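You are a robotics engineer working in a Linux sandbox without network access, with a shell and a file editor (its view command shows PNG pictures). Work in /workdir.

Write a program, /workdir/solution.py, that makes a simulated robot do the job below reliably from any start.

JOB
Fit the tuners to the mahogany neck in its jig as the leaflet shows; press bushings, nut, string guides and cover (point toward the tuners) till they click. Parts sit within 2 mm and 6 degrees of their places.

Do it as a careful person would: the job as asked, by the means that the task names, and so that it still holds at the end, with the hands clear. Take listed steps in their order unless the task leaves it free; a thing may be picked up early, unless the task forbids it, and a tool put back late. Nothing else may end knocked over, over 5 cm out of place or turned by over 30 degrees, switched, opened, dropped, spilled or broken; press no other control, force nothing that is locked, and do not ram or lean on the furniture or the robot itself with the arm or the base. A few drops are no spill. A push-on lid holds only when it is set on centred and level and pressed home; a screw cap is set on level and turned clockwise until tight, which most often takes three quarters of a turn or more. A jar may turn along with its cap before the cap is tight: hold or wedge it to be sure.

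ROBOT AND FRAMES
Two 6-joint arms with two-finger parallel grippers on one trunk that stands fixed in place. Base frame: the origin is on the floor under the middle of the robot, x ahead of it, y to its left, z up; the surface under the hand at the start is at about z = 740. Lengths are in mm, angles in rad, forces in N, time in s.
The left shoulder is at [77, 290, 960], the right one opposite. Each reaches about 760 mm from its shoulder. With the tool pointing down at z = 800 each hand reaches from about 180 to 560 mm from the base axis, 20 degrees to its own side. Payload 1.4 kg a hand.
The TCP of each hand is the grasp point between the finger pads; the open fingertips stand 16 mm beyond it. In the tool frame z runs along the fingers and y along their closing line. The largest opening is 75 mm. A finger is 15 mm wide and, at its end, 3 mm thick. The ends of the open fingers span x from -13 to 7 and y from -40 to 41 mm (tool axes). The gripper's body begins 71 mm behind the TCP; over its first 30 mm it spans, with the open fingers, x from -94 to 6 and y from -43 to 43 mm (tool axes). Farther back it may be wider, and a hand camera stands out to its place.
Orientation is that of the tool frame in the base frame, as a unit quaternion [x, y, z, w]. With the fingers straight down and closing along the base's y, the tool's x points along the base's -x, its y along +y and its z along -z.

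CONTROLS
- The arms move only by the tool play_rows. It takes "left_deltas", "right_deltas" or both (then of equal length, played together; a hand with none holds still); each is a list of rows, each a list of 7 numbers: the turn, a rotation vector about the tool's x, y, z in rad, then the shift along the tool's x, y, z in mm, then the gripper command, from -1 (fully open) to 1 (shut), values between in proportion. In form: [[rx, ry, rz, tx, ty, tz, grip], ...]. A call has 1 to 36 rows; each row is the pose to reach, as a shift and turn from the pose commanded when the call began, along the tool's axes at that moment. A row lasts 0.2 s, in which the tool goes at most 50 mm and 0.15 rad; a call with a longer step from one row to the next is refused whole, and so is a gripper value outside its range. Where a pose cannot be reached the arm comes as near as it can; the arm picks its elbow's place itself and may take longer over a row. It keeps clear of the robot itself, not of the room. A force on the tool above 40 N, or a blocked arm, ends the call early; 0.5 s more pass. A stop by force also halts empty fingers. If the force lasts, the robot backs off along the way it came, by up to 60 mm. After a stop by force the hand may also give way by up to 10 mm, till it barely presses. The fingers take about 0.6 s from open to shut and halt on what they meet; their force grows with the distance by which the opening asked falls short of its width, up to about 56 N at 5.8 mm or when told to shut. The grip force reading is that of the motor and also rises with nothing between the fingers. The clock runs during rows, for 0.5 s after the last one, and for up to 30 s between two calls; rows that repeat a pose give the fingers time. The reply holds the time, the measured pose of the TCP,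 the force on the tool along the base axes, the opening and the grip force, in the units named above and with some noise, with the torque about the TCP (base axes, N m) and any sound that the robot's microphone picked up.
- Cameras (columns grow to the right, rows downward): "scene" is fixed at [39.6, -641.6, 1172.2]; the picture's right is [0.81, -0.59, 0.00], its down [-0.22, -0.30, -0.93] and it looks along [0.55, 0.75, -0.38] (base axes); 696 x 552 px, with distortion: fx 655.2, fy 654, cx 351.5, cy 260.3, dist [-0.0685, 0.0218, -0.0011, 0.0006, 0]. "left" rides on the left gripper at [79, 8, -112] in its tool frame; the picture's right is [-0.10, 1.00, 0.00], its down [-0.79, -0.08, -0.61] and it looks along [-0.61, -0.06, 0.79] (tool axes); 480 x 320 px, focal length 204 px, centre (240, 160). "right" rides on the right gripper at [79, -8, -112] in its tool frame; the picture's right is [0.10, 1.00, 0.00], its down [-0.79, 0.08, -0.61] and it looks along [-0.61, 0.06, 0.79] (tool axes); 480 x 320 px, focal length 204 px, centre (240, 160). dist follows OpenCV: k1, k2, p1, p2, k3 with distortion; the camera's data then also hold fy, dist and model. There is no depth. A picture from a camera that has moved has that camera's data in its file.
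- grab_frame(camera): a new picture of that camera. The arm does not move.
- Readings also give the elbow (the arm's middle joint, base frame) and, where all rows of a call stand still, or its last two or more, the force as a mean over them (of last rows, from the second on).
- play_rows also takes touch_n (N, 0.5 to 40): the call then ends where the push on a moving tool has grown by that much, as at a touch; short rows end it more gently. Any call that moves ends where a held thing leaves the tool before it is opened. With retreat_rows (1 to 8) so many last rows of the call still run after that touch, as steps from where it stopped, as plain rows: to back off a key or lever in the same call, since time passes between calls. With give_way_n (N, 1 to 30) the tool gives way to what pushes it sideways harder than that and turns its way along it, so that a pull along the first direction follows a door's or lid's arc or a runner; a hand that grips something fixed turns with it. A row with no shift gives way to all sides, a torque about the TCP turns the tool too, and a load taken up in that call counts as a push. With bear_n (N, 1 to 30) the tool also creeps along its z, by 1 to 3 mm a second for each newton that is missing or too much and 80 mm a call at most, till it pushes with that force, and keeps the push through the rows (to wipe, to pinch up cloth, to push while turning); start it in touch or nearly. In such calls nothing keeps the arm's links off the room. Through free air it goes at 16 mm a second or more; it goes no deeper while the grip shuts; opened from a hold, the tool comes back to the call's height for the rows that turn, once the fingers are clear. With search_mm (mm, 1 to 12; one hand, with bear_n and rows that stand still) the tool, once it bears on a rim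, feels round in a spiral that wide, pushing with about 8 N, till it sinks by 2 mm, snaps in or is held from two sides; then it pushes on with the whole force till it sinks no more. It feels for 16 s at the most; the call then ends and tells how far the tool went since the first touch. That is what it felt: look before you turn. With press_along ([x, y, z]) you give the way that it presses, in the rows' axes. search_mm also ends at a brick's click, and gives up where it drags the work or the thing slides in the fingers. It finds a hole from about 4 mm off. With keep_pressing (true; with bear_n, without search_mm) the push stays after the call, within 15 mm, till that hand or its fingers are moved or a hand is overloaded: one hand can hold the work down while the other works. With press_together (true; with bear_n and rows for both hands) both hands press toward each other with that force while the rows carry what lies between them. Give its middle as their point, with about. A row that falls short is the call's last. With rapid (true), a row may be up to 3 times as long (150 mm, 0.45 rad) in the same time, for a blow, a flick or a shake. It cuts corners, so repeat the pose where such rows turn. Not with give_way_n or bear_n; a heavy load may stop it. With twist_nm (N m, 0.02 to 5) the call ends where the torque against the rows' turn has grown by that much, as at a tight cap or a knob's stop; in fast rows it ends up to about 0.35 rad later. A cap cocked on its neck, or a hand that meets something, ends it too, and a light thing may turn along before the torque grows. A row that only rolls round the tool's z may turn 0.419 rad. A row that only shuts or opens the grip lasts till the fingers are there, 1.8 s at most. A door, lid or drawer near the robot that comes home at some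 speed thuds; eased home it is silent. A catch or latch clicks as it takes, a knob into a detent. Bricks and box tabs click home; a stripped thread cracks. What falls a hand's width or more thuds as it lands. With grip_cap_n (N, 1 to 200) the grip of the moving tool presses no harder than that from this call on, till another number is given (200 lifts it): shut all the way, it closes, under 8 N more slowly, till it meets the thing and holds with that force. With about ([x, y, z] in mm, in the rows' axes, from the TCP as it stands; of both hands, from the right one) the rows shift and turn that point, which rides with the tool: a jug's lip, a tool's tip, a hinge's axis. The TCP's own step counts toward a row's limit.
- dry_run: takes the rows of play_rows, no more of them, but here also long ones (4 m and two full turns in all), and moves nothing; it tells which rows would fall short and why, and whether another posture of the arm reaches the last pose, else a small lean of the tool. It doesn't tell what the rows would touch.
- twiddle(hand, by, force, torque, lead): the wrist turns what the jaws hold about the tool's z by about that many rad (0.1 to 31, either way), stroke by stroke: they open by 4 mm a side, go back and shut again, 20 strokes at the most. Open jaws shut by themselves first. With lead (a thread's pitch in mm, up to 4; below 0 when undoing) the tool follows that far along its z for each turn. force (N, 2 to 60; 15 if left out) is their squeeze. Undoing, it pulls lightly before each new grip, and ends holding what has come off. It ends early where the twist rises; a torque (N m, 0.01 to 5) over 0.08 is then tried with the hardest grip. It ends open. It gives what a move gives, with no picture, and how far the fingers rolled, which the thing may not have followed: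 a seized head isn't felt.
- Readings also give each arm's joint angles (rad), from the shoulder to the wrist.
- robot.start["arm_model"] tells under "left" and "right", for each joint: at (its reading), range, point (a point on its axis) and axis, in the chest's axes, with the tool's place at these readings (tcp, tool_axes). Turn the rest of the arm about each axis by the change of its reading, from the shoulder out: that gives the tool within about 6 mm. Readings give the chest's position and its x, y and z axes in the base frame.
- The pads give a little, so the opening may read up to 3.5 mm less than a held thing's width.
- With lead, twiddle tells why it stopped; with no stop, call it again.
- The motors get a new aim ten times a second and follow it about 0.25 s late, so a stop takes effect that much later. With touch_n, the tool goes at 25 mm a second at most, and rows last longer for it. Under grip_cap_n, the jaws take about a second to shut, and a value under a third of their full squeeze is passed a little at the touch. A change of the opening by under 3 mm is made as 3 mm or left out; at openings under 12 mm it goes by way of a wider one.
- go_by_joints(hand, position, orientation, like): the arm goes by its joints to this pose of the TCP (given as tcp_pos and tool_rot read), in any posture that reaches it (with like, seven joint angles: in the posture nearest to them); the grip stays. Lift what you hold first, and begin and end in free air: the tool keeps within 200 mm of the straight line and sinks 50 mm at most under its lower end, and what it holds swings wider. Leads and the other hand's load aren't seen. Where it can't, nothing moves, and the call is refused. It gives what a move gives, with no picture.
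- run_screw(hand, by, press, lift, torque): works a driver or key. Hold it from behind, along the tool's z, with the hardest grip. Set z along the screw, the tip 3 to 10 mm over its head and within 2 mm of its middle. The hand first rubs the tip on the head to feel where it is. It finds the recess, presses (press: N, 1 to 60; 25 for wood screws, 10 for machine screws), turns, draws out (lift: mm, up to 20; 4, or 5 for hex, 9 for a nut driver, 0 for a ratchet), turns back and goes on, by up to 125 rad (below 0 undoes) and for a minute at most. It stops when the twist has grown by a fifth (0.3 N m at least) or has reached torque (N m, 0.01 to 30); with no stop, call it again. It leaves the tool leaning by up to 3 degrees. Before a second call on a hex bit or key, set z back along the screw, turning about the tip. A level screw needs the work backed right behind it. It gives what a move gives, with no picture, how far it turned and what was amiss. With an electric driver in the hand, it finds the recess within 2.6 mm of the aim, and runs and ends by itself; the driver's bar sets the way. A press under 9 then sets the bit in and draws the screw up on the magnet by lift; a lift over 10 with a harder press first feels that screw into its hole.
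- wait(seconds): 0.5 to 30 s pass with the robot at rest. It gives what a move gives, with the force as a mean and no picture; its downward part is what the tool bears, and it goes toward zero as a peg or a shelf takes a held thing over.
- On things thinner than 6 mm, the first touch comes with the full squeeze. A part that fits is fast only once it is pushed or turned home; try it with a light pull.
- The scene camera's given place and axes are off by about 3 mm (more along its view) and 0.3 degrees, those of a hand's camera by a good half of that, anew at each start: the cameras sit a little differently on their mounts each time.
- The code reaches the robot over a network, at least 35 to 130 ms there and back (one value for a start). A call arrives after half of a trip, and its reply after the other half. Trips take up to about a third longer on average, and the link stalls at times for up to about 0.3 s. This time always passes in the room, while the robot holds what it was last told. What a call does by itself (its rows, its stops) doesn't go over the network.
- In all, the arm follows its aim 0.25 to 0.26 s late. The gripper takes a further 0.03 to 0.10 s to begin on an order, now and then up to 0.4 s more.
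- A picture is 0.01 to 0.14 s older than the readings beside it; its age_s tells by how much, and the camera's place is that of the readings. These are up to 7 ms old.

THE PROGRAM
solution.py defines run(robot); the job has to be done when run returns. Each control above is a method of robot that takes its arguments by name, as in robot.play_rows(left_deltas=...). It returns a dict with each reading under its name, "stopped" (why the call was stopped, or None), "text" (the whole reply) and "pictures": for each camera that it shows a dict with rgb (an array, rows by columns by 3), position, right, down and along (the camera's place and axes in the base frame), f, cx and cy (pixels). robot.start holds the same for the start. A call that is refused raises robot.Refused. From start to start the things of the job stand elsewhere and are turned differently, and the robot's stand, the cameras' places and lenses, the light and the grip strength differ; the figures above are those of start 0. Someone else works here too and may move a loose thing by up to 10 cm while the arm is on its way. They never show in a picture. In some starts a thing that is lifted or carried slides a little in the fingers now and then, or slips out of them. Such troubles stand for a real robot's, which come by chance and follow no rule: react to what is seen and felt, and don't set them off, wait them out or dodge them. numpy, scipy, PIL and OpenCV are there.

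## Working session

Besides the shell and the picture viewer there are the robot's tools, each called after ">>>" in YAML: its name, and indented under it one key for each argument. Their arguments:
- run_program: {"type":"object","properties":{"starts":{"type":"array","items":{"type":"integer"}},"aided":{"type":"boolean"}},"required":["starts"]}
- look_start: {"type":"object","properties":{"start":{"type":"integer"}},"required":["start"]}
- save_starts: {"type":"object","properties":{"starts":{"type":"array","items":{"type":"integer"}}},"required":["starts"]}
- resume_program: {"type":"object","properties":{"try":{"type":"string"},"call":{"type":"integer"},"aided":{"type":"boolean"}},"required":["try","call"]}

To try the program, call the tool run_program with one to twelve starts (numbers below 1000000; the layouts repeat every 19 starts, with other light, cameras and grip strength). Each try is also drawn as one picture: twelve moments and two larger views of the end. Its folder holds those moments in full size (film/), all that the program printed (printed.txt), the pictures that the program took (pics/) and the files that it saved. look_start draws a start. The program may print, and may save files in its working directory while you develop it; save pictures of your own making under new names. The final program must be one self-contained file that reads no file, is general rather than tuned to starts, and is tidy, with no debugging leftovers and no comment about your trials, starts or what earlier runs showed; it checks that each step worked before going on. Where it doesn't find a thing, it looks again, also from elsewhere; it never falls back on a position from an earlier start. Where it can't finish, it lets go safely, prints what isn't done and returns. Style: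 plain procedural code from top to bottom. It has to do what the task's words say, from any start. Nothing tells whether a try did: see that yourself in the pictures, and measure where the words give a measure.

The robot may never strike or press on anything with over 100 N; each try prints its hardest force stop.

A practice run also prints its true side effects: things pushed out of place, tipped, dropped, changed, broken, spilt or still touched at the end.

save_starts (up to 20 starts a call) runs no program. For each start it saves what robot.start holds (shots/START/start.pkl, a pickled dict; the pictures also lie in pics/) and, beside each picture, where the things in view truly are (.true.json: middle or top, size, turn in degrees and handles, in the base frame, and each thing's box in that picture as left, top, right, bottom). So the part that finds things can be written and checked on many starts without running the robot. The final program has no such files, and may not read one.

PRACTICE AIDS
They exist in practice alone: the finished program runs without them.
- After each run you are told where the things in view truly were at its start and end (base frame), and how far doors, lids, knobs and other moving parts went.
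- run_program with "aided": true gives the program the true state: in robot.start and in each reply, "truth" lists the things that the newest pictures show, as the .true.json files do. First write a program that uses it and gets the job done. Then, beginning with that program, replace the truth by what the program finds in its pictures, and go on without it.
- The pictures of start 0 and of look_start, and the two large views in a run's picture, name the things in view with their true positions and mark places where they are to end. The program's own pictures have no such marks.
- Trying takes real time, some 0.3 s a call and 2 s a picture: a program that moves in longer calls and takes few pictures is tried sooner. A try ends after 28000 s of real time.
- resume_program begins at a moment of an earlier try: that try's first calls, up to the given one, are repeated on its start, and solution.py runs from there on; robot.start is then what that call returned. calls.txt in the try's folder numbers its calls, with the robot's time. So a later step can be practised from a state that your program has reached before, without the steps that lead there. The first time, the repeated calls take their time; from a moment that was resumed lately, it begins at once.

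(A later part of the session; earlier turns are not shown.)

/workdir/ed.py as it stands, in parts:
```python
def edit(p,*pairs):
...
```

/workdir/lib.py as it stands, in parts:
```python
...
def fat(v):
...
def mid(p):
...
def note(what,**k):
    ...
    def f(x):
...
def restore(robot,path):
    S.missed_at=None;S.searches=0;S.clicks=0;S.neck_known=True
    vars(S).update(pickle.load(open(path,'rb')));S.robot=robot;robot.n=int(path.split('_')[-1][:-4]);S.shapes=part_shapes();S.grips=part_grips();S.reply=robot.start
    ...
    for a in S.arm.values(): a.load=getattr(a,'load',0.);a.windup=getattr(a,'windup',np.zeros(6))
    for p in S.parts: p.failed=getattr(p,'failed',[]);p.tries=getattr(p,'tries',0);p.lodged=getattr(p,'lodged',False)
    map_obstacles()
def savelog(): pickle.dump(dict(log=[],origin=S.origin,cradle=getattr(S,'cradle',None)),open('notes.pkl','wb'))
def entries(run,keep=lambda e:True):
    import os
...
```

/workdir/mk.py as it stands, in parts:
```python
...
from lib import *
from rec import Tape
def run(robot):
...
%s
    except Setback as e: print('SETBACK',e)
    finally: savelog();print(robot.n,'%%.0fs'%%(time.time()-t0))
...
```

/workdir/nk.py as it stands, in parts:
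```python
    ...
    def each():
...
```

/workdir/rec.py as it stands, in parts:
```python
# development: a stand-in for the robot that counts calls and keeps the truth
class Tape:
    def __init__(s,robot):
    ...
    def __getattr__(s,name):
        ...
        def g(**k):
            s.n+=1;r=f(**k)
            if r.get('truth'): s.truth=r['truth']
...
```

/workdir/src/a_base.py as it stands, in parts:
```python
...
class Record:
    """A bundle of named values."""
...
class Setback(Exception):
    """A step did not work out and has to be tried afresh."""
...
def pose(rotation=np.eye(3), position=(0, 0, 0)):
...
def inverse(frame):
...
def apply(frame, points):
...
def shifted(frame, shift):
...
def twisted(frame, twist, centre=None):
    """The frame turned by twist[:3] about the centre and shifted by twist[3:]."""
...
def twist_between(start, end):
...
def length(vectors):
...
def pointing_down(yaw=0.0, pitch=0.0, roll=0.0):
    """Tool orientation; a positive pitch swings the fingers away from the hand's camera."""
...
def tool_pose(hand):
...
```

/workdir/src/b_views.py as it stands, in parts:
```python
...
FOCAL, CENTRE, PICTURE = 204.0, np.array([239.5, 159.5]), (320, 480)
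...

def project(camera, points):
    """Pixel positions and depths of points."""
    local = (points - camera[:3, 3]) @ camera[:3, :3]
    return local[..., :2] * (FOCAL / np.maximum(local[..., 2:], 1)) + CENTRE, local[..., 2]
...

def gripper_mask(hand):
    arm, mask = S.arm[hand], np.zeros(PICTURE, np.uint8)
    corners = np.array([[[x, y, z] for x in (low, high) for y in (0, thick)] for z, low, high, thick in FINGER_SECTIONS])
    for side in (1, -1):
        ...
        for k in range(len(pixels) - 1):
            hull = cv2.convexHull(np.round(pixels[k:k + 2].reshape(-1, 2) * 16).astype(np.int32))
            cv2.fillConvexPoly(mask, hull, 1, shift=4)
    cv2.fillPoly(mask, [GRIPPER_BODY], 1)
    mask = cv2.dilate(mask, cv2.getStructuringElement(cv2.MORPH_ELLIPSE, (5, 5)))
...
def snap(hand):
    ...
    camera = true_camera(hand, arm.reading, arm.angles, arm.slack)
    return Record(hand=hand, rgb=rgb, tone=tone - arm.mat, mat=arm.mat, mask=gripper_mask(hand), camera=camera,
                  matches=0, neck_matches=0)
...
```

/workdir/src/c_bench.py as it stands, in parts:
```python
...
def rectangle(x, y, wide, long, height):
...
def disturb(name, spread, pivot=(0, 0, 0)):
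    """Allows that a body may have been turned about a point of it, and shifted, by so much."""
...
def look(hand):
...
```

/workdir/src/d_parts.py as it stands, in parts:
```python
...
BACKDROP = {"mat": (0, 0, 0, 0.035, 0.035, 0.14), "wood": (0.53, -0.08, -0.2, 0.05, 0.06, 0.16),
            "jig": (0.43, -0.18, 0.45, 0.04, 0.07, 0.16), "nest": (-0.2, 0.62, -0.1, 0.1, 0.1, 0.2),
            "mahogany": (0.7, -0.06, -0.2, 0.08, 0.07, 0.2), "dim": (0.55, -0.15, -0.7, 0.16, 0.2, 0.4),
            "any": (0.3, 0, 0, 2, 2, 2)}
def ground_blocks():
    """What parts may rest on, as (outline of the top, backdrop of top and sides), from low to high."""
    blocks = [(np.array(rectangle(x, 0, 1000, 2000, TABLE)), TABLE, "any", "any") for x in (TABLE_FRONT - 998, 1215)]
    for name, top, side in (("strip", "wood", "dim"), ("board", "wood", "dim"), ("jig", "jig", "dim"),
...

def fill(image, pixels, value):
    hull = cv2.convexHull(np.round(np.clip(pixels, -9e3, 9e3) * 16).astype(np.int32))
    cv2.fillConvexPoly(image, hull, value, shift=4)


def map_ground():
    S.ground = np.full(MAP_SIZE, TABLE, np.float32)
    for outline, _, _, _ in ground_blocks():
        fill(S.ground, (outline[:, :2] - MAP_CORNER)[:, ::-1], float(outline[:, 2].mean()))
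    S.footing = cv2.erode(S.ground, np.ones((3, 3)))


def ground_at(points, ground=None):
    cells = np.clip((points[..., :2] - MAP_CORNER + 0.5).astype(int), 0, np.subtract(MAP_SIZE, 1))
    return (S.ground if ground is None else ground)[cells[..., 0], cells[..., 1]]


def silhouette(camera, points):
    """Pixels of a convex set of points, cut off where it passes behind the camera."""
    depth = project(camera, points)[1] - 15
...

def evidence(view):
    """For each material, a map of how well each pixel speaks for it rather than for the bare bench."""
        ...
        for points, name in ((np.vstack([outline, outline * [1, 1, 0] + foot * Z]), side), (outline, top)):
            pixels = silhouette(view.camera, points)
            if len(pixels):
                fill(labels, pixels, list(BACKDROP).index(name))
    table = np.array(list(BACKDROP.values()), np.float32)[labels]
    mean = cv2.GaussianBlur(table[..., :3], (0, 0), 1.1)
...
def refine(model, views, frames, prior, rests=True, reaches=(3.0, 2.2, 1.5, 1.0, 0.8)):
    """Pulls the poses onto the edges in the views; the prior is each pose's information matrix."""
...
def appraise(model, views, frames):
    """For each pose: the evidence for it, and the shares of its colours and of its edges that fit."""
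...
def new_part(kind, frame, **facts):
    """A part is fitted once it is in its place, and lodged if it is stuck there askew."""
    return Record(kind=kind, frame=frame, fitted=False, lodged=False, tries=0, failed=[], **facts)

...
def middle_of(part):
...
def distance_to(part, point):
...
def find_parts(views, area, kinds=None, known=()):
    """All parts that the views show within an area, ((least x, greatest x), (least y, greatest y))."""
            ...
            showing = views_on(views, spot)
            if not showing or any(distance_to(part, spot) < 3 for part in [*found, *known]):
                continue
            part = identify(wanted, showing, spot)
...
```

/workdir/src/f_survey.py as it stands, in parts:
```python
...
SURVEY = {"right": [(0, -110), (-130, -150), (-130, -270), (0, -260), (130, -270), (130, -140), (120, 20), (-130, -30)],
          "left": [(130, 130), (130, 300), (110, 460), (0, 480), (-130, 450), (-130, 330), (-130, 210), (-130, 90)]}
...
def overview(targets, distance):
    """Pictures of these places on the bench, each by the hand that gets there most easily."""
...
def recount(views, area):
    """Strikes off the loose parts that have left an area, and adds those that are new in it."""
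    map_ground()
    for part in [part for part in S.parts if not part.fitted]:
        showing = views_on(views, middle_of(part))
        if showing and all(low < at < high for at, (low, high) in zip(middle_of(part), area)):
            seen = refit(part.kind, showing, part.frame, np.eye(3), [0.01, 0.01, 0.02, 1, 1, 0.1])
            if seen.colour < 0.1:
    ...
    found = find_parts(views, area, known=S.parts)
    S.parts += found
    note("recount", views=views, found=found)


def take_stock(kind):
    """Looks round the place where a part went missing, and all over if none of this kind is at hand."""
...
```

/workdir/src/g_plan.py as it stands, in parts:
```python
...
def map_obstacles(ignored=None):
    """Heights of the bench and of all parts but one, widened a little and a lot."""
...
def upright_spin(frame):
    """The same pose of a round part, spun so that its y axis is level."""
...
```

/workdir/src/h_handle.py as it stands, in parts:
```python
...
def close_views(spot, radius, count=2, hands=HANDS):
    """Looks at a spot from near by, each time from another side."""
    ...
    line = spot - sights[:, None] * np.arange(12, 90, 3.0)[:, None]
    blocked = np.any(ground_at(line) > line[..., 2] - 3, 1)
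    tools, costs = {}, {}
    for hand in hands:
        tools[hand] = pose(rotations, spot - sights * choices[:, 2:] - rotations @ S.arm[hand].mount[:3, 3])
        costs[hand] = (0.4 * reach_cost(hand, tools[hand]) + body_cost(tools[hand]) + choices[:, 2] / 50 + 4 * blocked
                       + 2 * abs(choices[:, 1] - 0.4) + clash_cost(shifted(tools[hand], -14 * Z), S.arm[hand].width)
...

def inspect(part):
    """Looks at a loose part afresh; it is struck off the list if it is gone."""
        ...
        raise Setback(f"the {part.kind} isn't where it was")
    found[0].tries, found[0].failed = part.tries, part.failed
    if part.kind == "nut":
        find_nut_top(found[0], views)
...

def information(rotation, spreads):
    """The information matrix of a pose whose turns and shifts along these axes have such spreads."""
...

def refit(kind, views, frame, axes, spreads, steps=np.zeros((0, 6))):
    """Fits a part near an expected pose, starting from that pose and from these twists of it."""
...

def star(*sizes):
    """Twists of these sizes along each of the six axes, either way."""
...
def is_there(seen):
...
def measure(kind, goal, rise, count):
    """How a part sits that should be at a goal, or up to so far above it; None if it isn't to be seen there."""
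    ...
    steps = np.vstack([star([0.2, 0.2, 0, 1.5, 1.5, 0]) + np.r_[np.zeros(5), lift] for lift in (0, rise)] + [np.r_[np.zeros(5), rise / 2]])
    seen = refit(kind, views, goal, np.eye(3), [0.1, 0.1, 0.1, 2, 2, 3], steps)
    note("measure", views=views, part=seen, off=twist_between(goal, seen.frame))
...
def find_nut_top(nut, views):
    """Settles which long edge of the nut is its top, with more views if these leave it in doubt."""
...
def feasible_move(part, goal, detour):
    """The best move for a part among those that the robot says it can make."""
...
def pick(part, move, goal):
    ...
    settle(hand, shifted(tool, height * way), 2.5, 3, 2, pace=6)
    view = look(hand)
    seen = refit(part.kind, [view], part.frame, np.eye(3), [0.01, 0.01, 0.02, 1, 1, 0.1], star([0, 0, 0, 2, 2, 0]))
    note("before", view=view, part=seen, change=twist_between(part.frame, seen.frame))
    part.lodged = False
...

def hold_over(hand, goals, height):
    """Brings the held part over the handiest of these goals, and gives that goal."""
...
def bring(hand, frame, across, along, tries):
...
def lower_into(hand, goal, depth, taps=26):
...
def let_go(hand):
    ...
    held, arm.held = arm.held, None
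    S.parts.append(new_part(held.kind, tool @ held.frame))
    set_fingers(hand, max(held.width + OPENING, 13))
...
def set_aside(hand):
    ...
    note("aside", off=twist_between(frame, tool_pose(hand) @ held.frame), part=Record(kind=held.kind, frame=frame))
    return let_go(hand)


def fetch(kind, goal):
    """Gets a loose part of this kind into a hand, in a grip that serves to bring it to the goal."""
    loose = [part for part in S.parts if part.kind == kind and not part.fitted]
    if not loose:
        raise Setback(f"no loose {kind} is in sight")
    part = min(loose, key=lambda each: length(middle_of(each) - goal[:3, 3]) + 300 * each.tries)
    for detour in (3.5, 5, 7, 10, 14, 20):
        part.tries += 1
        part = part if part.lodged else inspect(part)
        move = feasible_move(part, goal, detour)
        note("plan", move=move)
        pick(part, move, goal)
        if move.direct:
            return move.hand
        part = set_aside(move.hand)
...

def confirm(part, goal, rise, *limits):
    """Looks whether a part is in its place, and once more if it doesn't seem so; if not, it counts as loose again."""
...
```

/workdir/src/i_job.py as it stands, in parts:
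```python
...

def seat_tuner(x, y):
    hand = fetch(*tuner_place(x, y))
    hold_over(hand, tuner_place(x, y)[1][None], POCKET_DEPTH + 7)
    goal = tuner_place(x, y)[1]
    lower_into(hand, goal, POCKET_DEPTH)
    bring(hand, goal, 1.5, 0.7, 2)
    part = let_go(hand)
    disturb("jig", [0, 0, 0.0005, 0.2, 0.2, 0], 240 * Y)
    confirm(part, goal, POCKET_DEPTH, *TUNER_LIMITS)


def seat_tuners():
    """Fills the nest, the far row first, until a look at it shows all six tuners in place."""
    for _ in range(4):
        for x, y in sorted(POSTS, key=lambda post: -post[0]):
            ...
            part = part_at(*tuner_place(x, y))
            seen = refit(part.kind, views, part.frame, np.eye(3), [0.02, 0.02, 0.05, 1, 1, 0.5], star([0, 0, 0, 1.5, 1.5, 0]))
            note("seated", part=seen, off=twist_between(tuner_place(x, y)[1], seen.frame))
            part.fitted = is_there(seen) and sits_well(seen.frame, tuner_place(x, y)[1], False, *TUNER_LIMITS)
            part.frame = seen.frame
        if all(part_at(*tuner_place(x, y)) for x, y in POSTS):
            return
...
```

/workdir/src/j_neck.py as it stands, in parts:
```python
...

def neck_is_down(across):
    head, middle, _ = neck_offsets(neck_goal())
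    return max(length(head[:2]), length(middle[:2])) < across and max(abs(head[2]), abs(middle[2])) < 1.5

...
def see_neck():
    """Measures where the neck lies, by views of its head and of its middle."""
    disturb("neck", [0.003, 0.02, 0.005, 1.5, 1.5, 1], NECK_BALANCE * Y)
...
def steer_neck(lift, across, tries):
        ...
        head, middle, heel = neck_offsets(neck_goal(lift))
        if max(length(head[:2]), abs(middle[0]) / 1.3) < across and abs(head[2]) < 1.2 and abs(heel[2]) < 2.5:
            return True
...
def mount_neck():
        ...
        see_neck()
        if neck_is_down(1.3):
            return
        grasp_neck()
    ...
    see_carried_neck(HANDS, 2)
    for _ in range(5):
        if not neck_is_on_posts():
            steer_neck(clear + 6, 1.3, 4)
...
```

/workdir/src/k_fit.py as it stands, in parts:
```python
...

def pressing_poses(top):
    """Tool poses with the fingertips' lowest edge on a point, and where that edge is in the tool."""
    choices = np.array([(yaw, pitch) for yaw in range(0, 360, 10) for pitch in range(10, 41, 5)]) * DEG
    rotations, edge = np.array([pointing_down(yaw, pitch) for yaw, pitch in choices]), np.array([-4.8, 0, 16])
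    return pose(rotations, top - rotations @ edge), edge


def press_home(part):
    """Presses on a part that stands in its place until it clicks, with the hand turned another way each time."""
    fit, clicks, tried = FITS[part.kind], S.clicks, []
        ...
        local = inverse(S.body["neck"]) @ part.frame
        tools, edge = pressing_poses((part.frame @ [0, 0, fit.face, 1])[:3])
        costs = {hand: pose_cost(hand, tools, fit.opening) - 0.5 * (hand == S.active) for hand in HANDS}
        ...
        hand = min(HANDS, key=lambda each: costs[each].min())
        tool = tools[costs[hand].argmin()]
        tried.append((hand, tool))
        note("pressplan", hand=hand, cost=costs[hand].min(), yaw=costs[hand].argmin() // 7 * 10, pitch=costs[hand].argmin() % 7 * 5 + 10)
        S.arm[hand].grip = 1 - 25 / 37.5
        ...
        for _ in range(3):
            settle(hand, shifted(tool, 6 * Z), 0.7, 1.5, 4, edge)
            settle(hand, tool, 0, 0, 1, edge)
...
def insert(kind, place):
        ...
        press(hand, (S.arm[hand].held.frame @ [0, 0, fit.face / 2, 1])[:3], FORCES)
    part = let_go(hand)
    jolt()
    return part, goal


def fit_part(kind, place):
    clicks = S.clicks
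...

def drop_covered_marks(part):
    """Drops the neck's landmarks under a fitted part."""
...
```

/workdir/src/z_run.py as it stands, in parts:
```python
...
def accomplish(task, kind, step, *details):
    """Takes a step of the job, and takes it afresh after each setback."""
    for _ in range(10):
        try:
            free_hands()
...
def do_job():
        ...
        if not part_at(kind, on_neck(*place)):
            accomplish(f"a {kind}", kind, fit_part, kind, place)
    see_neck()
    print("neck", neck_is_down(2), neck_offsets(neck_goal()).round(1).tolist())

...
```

View /workdir/v/a.png

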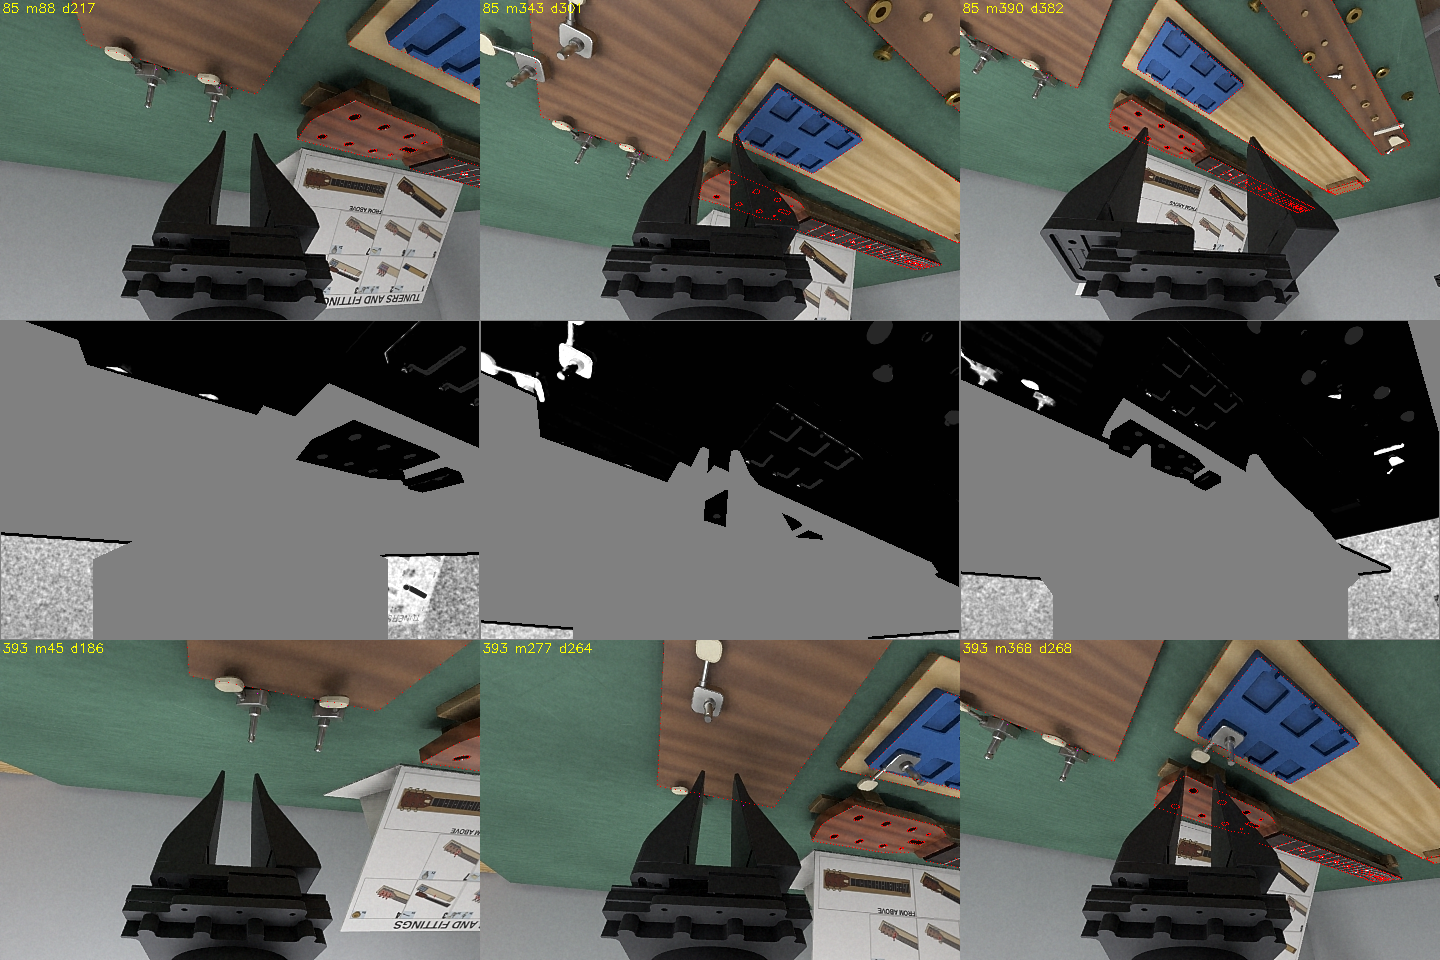

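```bash
cd /workdir && python - <<'E'
from ed import edit
edit('src/d_parts.py',
('''(np.array(rectangle(x, 0, 1000, 2000, TABLE)), TABLE, "any", "any") for x in (TABLE_FRONT - 998, 1215)]''','''(np.array(rectangle(x, 100, 250, 900, TABLE)), TABLE, "any", "any") for x in (TABLE_FRONT - 248, 465)]'''),
(('def fill(image, pixels, value):','def map_ground'),''),
(('def silhouette(camera, points):','def evidence'),''),
('''            if not showing or any(distance_to(part, spot) < 3 for part in [*found, *known]):
''','''            if not showing or any(distance_to(part, spot) < 3 for part in [*known, *(each for each in found if each.edges > 0.3)]):
'''),
('''            pixels = silhouette(view.camera, points)
            if len(pixels):
                fill(labels, pixels, list(BACKDROP).index(name))
''','''            fill(labels, silhouette(view.camera, points), list(BACKDROP).index(name))
'''),
('''fitted=False, lodged=False, tries=0''','''fitted=False, lodged=False, inspected=False, tries=0'''))
edit('src/b_views.py',
('''def gripper_mask(hand):
    arm, mask = S.arm[hand], np.zeros(PICTURE, np.uint8)
''','''def fill(image, pixels, value):
    if len(pixels):
        hull = cv2.convexHull(np.round(np.clip(pixels, -3e4, 3e4) * 16).astype(np.int32))
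        cv2.fillConvexPoly(image, hull, value, shift=4)


def silhouette(camera, points):
    """Pixels of a convex set of points, cut off where it passes behind the camera."""
    depth = project(camera, points)[1] - 15
    front, back = np.nonzero((depth[:, None] > 0) & (depth[None] <= 0))
    cuts = points[front] + (points[back] - points[front]) * (depth[front] / (depth[front] - depth[back]))[:, None]
    return project(camera, np.vstack([points[depth > 0], cuts]))[0]


def robot_mask(hand, camera):
    """Where the picture shows the gripper or the shelf on the robot's trunk."""
    arm, mask = S.arm[hand], np.zeros(PICTURE, np.uint8)
    fill(mask, silhouette(camera, SHELF * [(1, 1, 1), (1, -1, 1), (-1, -1, 1), (-1, 1, 1)] - S.origin), 1)
'''),
('''            hull = cv2.convexHull(np.round(pixels[k:k + 2].reshape(-1, 2) * 16).astype(np.int32))
            cv2.fillConvexPoly(mask, hull, 1, shift=4)
''','''            fill(mask, pixels[k:k + 2].reshape(-1, 2), 1)
'''),
('mask=gripper_mask(hand), camera=camera,','mask=robot_mask(hand, camera), camera=camera,'),
('''

def project(camera''','''SHELF = np.array([160.0, 456, 842])  # the front left corner of a shelf on the trunk, in the base frame


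def project(camera'''))
edit('src/h_handle.py',
('''    blocked = np.any(ground_at(line) > line[..., 2] - 3, 1)
''','''    over_shelf = spot + S.origin + sights * (SHELF[2] - spot[2]) / sights[:, 2:]
    blocked = 4 * np.any(ground_at(line) > line[..., 2] - 3, 1) + 12 * np.all(abs(over_shelf[:, :2]) < SHELF[:2] + radius / 2, 1)
'''),
('choices[:, 2] / 50 + 4 * blocked','choices[:, 2] / 50 + blocked'),
('''    found[0].tries, found[0].failed = part.tries, part.failed
''','''    found[0].tries, found[0].failed = part.tries, part.failed
'''),
('''    S.parts += found
    note("inspect", views=views, part=part, found=found)
''','''    S.parts += found
    note("inspect", views=views, part=part, found=found)
    if found:
        found[0].inspected = True
'''),
(('def information(rotation','def star('),'''def refit(kind, views, frame, modes, steps=np.zeros((0, 6))):
    """Fits a part near an expected pose, starting from that pose and from these twists of it.

    The modes are the twists by which the pose may be off.
    """
    model = S.shapes[kind]
    prior, hub = inverse(modes.T @ modes), apply(frame, np.array([model.weight], float))[0]
    twists = np.vstack([np.zeros(6), steps])
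    frames = refine(model, views, np.array([twisted(frame, twist, hub) for twist in twists]), prior, False, (2.0, 1.4, 1.0, 0.8))
    score, colour, edges = appraise(model, views, frames)
    k = np.argmax(score - 0.012 * abs(score.max()) * np.sqrt(np.sum(twists @ prior * twists, 1)))
    return Record(kind=kind, frame=frames[k], score=score[k], colour=colour[k], edges=edges[k])


'''),
('refit(kind, views, goal, np.eye(3), [0.1, 0.1, 0.1, 2, 2, 3], steps)','refit(kind, views, goal, np.diag([0.1, 0.1, 0.1, 2, 2, 3]), steps)'),
('part.frame, np.eye(3), [0.01, 0.01, 0.02, 1, 1, 0.1], star(','part.frame, np.diag([0.01, 0.01, 0.02, 1, 1, 0.1]), star('),
('''def hold_over(hand, goals, height):''','''def see_held(hand):
    """Corrects where the held part sits in the fingers: it mostly creeps a little, and now and then it slides."""
    view, held, tool = look(hand), S.arm[hand].held, tool_pose(hand)
    frame = tool @ held.frame
    hub, (x, y, z) = apply(frame, np.array([S.shapes[held.kind].weight], float))[0], tool[:3, :3].T
    swing = np.r_[y, np.cross(y, hub - tool[:3, 3] - 12 * z)]
    spin = np.r_[frame[:3, 2], np.cross(frame[:3, 2], hub - frame[:3, 3])] * held.kind.endswith("tuner")
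    modes = np.array([swing, spin, np.r_[0, 0, 0, x], np.r_[0, 0, 0, z]])
    crept, slid = (refit(held.kind, [view], frame, np.vstack([modes * sizes, np.diag([0.008] * 3 + [0.25] * 3)]),
                         np.vstack([modes * sizes * share for share in (-1.5, -0.7, 0.7, 1.5)]))
                   for sizes in np.array([[0.012, 0.06, 0.8, 0.8], [0.2, 0.15, 3, 3]])[..., None])
    seen = slid if slid.edges > max(crept.edges + 0.15, 0.36) and slid.score > crept.score else crept
    note("held", view=view, part=seen, change=twist_between(frame, seen.frame), slid=seen is slid, other=(round(crept.edges, 2), round(slid.edges, 2)))
    if seen.edges > 0.27 and is_there(seen):
        held.frame = inverse(tool) @ seen.frame


def hold_over(hand, goals, height):'''),
('''            view = look(hand)
            note("held", view=view, part=Record(kind=held.kind, frame=tool_pose(hand) @ held.frame))
''','''            see_held(hand)
'''),
('''        part = part if part.lodged else inspect(part)
        move = feasible_move(part, goal, detour)
        note("plan", move=move)
        pick(part, move, goal)
        if move.direct:
''','''        part = part if part.lodged else inspect(part)
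        move, stuck = feasible_move(part, goal, detour), part.lodged
        note("plan", move=move)
        pick(part, move, goal)
        if move.direct and not stuck:
'''),
('+ 300 * each.tries)','+ 300 * each.tries - 1e4 * each.lodged)'),
('''def confirm(part''','''def found_in_place(kind, goal, rise):
    """After a setback: the part that has come to stand at a goal all the same, or None."""
    if not S.setbacks or any(part.lodged for part in S.parts):
        return None
    frame = measure(kind, goal, rise, 2)
    if frame is None or not sits_well(frame, goal, not S.shapes[kind].spins, 2.5, -2, rise, 9 * DEG):
        return None
    part = new_part(kind, frame)
    S.parts = [each for each in S.parts if each.fitted or distance_to(part, middle_of(each)) > 2.5] + [part]
    return part


def confirm(part'''))
edit('src/i_job.py',
('part.frame, np.eye(3), [0.02, 0.02, 0.05, 1, 1, 0.5], star(','part.frame, np.diag([0.02, 0.02, 0.05, 1, 1, 0.5]), star('),
(('def seat_tuner(x, y):','def seat_tuners'),'''def seat_tuner(x, y):
    part = found_in_place(*tuner_place(x, y), POCKET_DEPTH)
    if part is None:
        hand = fetch(*tuner_place(x, y))
        hold_over(hand, tuner_place(x, y)[1][None], POCKET_DEPTH + 7)
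        goal = tuner_place(x, y)[1]
        lower_into(hand, goal, POCKET_DEPTH)
        bring(hand, goal, 1.5, 0.7, 2)
        part = let_go(hand)
        disturb("jig", [0, 0, 0.0005, 0.2, 0.2, 0], 240 * Y)
    confirm(part, tuner_place(x, y)[1], POCKET_DEPTH, *TUNER_LIMITS)


'''),
('''            part.frame = seen.frame
''','''            part.frame, part.lodged = seen.frame, is_there(seen) and not part.fitted
'''))
edit('src/f_survey.py',
('part.frame, np.eye(3), [0.01, 0.01, 0.02, 1, 1, 0.1])','part.frame, np.diag([0.01, 0.01, 0.02, 1, 1, 0.1]))'),
('for part in [part for part in S.parts if not part.fitted]:\n        showing','for part in [part for part in S.parts if not part.fitted and not part.lodged]:\n        showing'),
(('def take_stock(kind):',None),'''def loose_parts(kind):
    return [part for part in S.parts if part.kind == kind and not part.fitted]


def take_stock(kind):
    """Looks round the place where a part went missing; if none of this kind is at hand, at those like it, and then all over."""
    if S.missed_at is not None:
        x, y = np.clip(S.missed_at[:2], [-90, -280], [110, 480])
        S.missed_at = None
        corners = [(x + i * 55, y + j * 55) for i, j in ((-1, -1), (1, -1), (1, 1), (-1, 1))]
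        recount(overview(np.array(corners), 210), ((max(x - 140, TABLE_FRONT), min(x + 140, 215)), (max(y - 140, -400), min(y + 140, 620))))
    while kind and not loose_parts(kind):
        alike = [part for part in S.parts if S.shapes[part.kind].colour == S.shapes[kind].colour
                 and not (part.fitted or part.lodged or part.inspected)]
        if not alike:
            break
        look_closer(min(alike, key=lambda part: part.edges))
    if kind and not loose_parts(kind):
        S.searches += 1
        targets = np.array(SURVEY["right"] + SURVEY["left"] + [(0, 0), (0, 160), (0, 320)]) + 45 * np.sin(S.searches * np.array([2.1, 1.3]))
        views = overview(targets, 190)
        S.parts = [part for part in S.parts if part.fitted or part.lodged]
        recount(views, ((TABLE_FRONT, 215), (-400, 620)))
'''))
edit('src/h_handle.py',
(('def inspect(part):','def refit('),'''def look_closer(part):
    """Replaces a loose part by what close views show there; gives the nearest such part, or None, and the views."""
    map_obstacles()
    model, spot = S.shapes[part.kind], middle_of(part)
    part.inspected = True
    views = close_views(apply(part.frame, model.hull).mean(0), model.radius)
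    S.parts.remove(part)
    kinds = [kind for kind, each in S.shapes.items() if each.colour == model.colour]
    area = [(spot[k] - model.radius - 8, spot[k] + model.radius + 8) for k in (0, 1)]
    found = find_parts(views, area, kinds, S.parts)
    S.parts += found
    note("inspect", views=views, part=part, found=found)
    nearest = min(found, key=lambda each: length(middle_of(each) - spot), default=None)
    if nearest:
        nearest.inspected, nearest.tries, nearest.failed = True, part.tries, part.failed
    return nearest, views


def inspect(part):
    """Makes sure of a loose part's pose before it is gripped."""
    seen, views = look_closer(part)
    if seen is None or seen.kind != part.kind:
        S.missed_at = None if seen else middle_of(part)
        raise Setback(f"the {part.kind} isn't where it was")
    if seen.kind == "nut":
        find_nut_top(seen, views)
    if not S.shapes[seen.kind].spins:
        seen.frame = upright_spin(seen.frame)
    return seen


'''),
('''    loose = [part for part in S.parts if part.kind == kind and not part.fitted]
    if not loose:
        raise Setback(f"no loose {kind} is in sight")
    part = min(loose,''','''    if not loose_parts(kind):
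        raise Setback(f"no loose {kind} is in sight")
    part = min(loose_parts(kind),'''),
('S.parts.append(new_part(held.kind, tool @ held.frame))','S.parts.append(new_part(held.kind, tool @ held.frame, edges=1.0))'),
('part = new_part(kind, frame)','part = new_part(kind, frame, edges=1.0)'))
edit('src/k_fit.py',
(('def pressing_poses(top):','def press_home'),'''def pressing_poses(top):
    """Tool poses with the fingertips' flat ends or their lowest edge on a point, and where that point is in the tool."""
    yaws, pitches = np.array([(yaw, pitch) for yaw in range(0, 360, 10) for pitch in (0, *range(10, 41, 5))]).T * DEG
    rotations = np.array([pointing_down(yaw, pitch) for yaw, pitch in zip(yaws, pitches)])
    tips = np.outer(np.where(pitches > 0, 5.8, 0.5), X) + 16.3 * Z
    return pose(rotations, top - np.einsum("nij,nj->ni", rotations, tips)), tips


'''),
('tools, edge = pressing_poses(','tools, tips = pressing_poses('),
('''        tool = tools[costs[hand].argmin()]
''','''        tool, edge = tools[costs[hand].argmin()], tips[costs[hand].argmin()]
'''),
('yaw=costs[hand].argmin() // 7 * 10, pitch=costs[hand].argmin() % 7 * 5 + 10','yaw=costs[hand].argmin() // 8 * 10, pitch=costs[hand].argmin() % 8 * 5 + 5'),
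('shifted(tool, 6 * Z), 0.7','shifted(tool, 3.5 * Z), 0.7'),
('''    part = let_go(hand)
    jolt()
    return part, goal
''','''    jolt()
    return let_go(hand)
'''),
(('def fit_part(kind, place):','def drop_covered'),'''def fit_part(kind, place, clicks):
    """Puts a part in its place on the neck and presses it until there has been one click more than so many."""
    part = found_in_place(kind, on_neck(*place), 3.5) or insert(kind, place)
    if S.clicks == clicks:
        confirm(part, on_neck(*place), 3.0, 2.0, -1.5, 3.5, 9 * DEG)
        press_home(part)
    confirm(part, on_neck(*place), 1.5, 2.0, -1.5, 1.8, 7 * DEG)
    drop_covered_marks(part)


'''))
edit('src/j_neck.py',
('''by views of its head and of its middle."""''','''by views of its head, its middle and its heel."""'''),
('''    map_obstacles()
    views = [view for y, count in ((20, 2), (330, 1)) for view in close_views((S.body["neck"] @ [0, y, 20, 1])[:3], 40, count)]
''','''    views = overview(apply(S.body["neck"], np.outer([-45, 60, 250, 490], Y))[:, :2], 210)
'''),
('abs(head[2]) < 1.2 and abs(heel[2]) < 2.5','abs(head[2]) < 1.7 and abs(heel[2]) < 3'),
('''        if neck_is_down(1.3):
            return''','''        if neck_is_down():
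            return'''),
('''def neck_is_down(across):
    head, middle, _ = neck_offsets(neck_goal())
''','''def neck_is_down():
    """Whether the neck lies true; the margin kept for errors of measurement shrinks with each setback."""
    (head, middle, _), across = neck_offsets(neck_goal()), min(1.3 + 0.2 * S.setbacks, 1.9)
'''),
(('    for _ in range(5):\n        if not neck_is_on_posts():',None),'''    for attempt in range(24):
        if not neck_is_on_posts() and attempt % 3 == 0:
            steer_neck(clear + 4, 0.9, 7)
        if not neck_is_on_posts():
            steer_neck(clear - 7, 0, 1)
    if not neck_is_on_posts():
        raise Setback("the posts don't enter the neck's holes")
    if neck_offsets(neck_goal(10))[0, 2] > 0:
        steer_neck(8, 1.2, 4)
    steer_neck(3, 0.6, 8)
    steer_neck(-1, 0, 1)
    release_neck()
    see_neck()
    if not neck_is_down():
        raise Setback("the neck doesn't lie true")
'''))
edit('src/z_run.py',
('    for _ in range(10):\n','    for S.setbacks in range(10):\n'),
('fit_part, kind, place)','fit_part, kind, place, S.clicks)'),
('neck_is_down(2)','neck_is_down()'))
edit('lib.py',("p.lodged=getattr(p,'lodged',False)","p.lodged=getattr(p,'lodged',False);p.inspected=getattr(p,'inspected',False);p.edges=getattr(p,'edges',1.)"),
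("S.neck_known=True","S.neck_known=True;S.setbacks=0"))
edit('rec.py',("            s.n+=1;r=f(**k)","            s.n+=1;s.made+=1\n            if s.made>s.limit: raise DevStop\n            r=f(**k)"),
("s.n=0;","s.n=0;s.made=0;s.limit=3000;"),("class Tape:","class DevStop(BaseException): pass\nclass Tape:"))
edit('mk.py',("from rec import Tape","from rec import Tape,DevStop"),("except Setback as e: print('SETBACK',e)","except (Setback,DevStop) as e: print('STOP',repr(e))"))
E
cat > t9.py <<'E'
from t8 import *
for run,call in (('045_start9',258),('045_start9',386),('045_start3',85),('045_start3',393),('045_start2',86),('045_start0',83)):
  load(run)
  for e in entries(run,lambda e:e['call']==call and 'views' in e):
    S.body=e['body'];map_ground();V=[fat(v) for v in e['views']];t=time.time()
    P=find_parts(V,((TABLE_FRONT,215),(-400,620)))
    print(run,call,'%.0fs'%(time.time()-t),len(P),' '.join('%s(%d,%d e%.2f)'%(p.kind[:3],*mid(p)[:2],p.edges) for p in P if p.kind!='bushing' or p.edges<.3),sum(p.kind=='bushing' for p in P))
E
python t9.py
```

```text
045_start9 258 8s 18 far(-1,129 e0.32) cov(-101,348 e0.52) nea(-83,-230 e0.38) gui(-92,234 e0.37) nea(12,-210 e0.37) nea(-159,441 e0.80) nea(-159,467 e0.76) gui(-152,34 e0.34) far(20,-221 e0.29) nut(105,-135 e0.56) gui(-151,-25 e0.29) nea(56,-95 e0.47) gui(16,-43 e0.40) gui(-94,-287 e0.37) 4
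045_start9 386 24s 20 nea(-82,-225 e0.41) cov(-100,348 e0.67) nea(13,-208 e0.44) far(-3,128 e0.35) nea(85,-290 e0.31) gui(-92,232 e0.41) gui(18,-42 e0.23) gui(17,0 e0.23) nut(-150,449 e0.65) nut(-154,470 e0.73) gui(98,-287 e0.22) gui(33,0 e0.21) gui(-164,232 e0.33) gui(-141,433 e0.23) 6
045_start3 85 17s 17 nea(-55,-285 e0.47) cov(-137,383 e0.60) far(63,-275 e0.42) nut(-137,344 e0.56) nea(3,-227 e0.42) far(-121,-100 e0.43) nea(138,-222 e0.40) nea(139,-156 e0.27) gui(133,-153 e0.18) gui(-123,427 e0.21) gui(-119,151 e0.27) 6
045_start3 393 20s 17 far(-121,-100 e0.39) cov(-136,384 e0.75) nea(-57,-285 e0.34) nut(-136,344 e0.71) nea(139,-221 e0.36) far(142,-158 e0.26) nea(3,-227 e0.35) gui(20,-35 e0.25) gui(129,-152 e0.19) gui(-119,150 e0.27) gui(-122,426 e0.32) 6
045_start2 86 26s 17 nea(3,-227 e0.49) far(-153,-240 e0.45) far(-73,-119 e0.50) nea(-89,-218 e0.45) far(168,-143 e0.42) cov(-165,360 e0.52) nut(-128,411 e0.67) nea(124,-267 e0.22) nea(-195,414 e0.13) bus(-160,51 e0.26) gui(-99,348 e0.24) gui(-98,232 e0.20) 6
045_start0 83 19s 16 far(9,-153 e0.42) nea(-129,-245 e0.42) far(-101,-160 e0.44) nea(-16,-234 e0.49) far(74,-121 e0.36) cov(-159,277 e0.53) nut(-97,427 e0.55) nea(87,-252 e0.34) gui(-83,151 e0.24) gui(-174,346 e0.23) 6
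```

```bash
cd /workdir && ls && wc -l src/*.py
```

```text
__pycache__
ba0.py
ba1.py
ba2.pkl
ba2.py
ba3.pkl
ba3.py
crops.py
dev.py
dims.py
ed.py
exp_tuner.py
fing.py
fnd.py
km.pkl
km.py
km2.py
lib.py
mk.py
mont.py
nk.py
pics
plot.py
rec.py
runs
shots
show.py
simarm.py
solution.py
src
src_bak_044
start0
t.py
t2.py
t3.py
t4.py
t5.py
t6.py
t7.py
t8.py
t9.py
util.py
v
   217 src/a_base.py
   135 src/b_views.py
   195 src/c_bench.py
   452 src/d_parts.py
   282 src/e_motion.py
   141 src/f_survey.py
   268 src/g_plan.py
   321 src/h_handle.py
    47 src/i_job.py
   135 src/j_neck.py
   109 src/k_fit.py
    63 src/z_run.py
  2365 total
```

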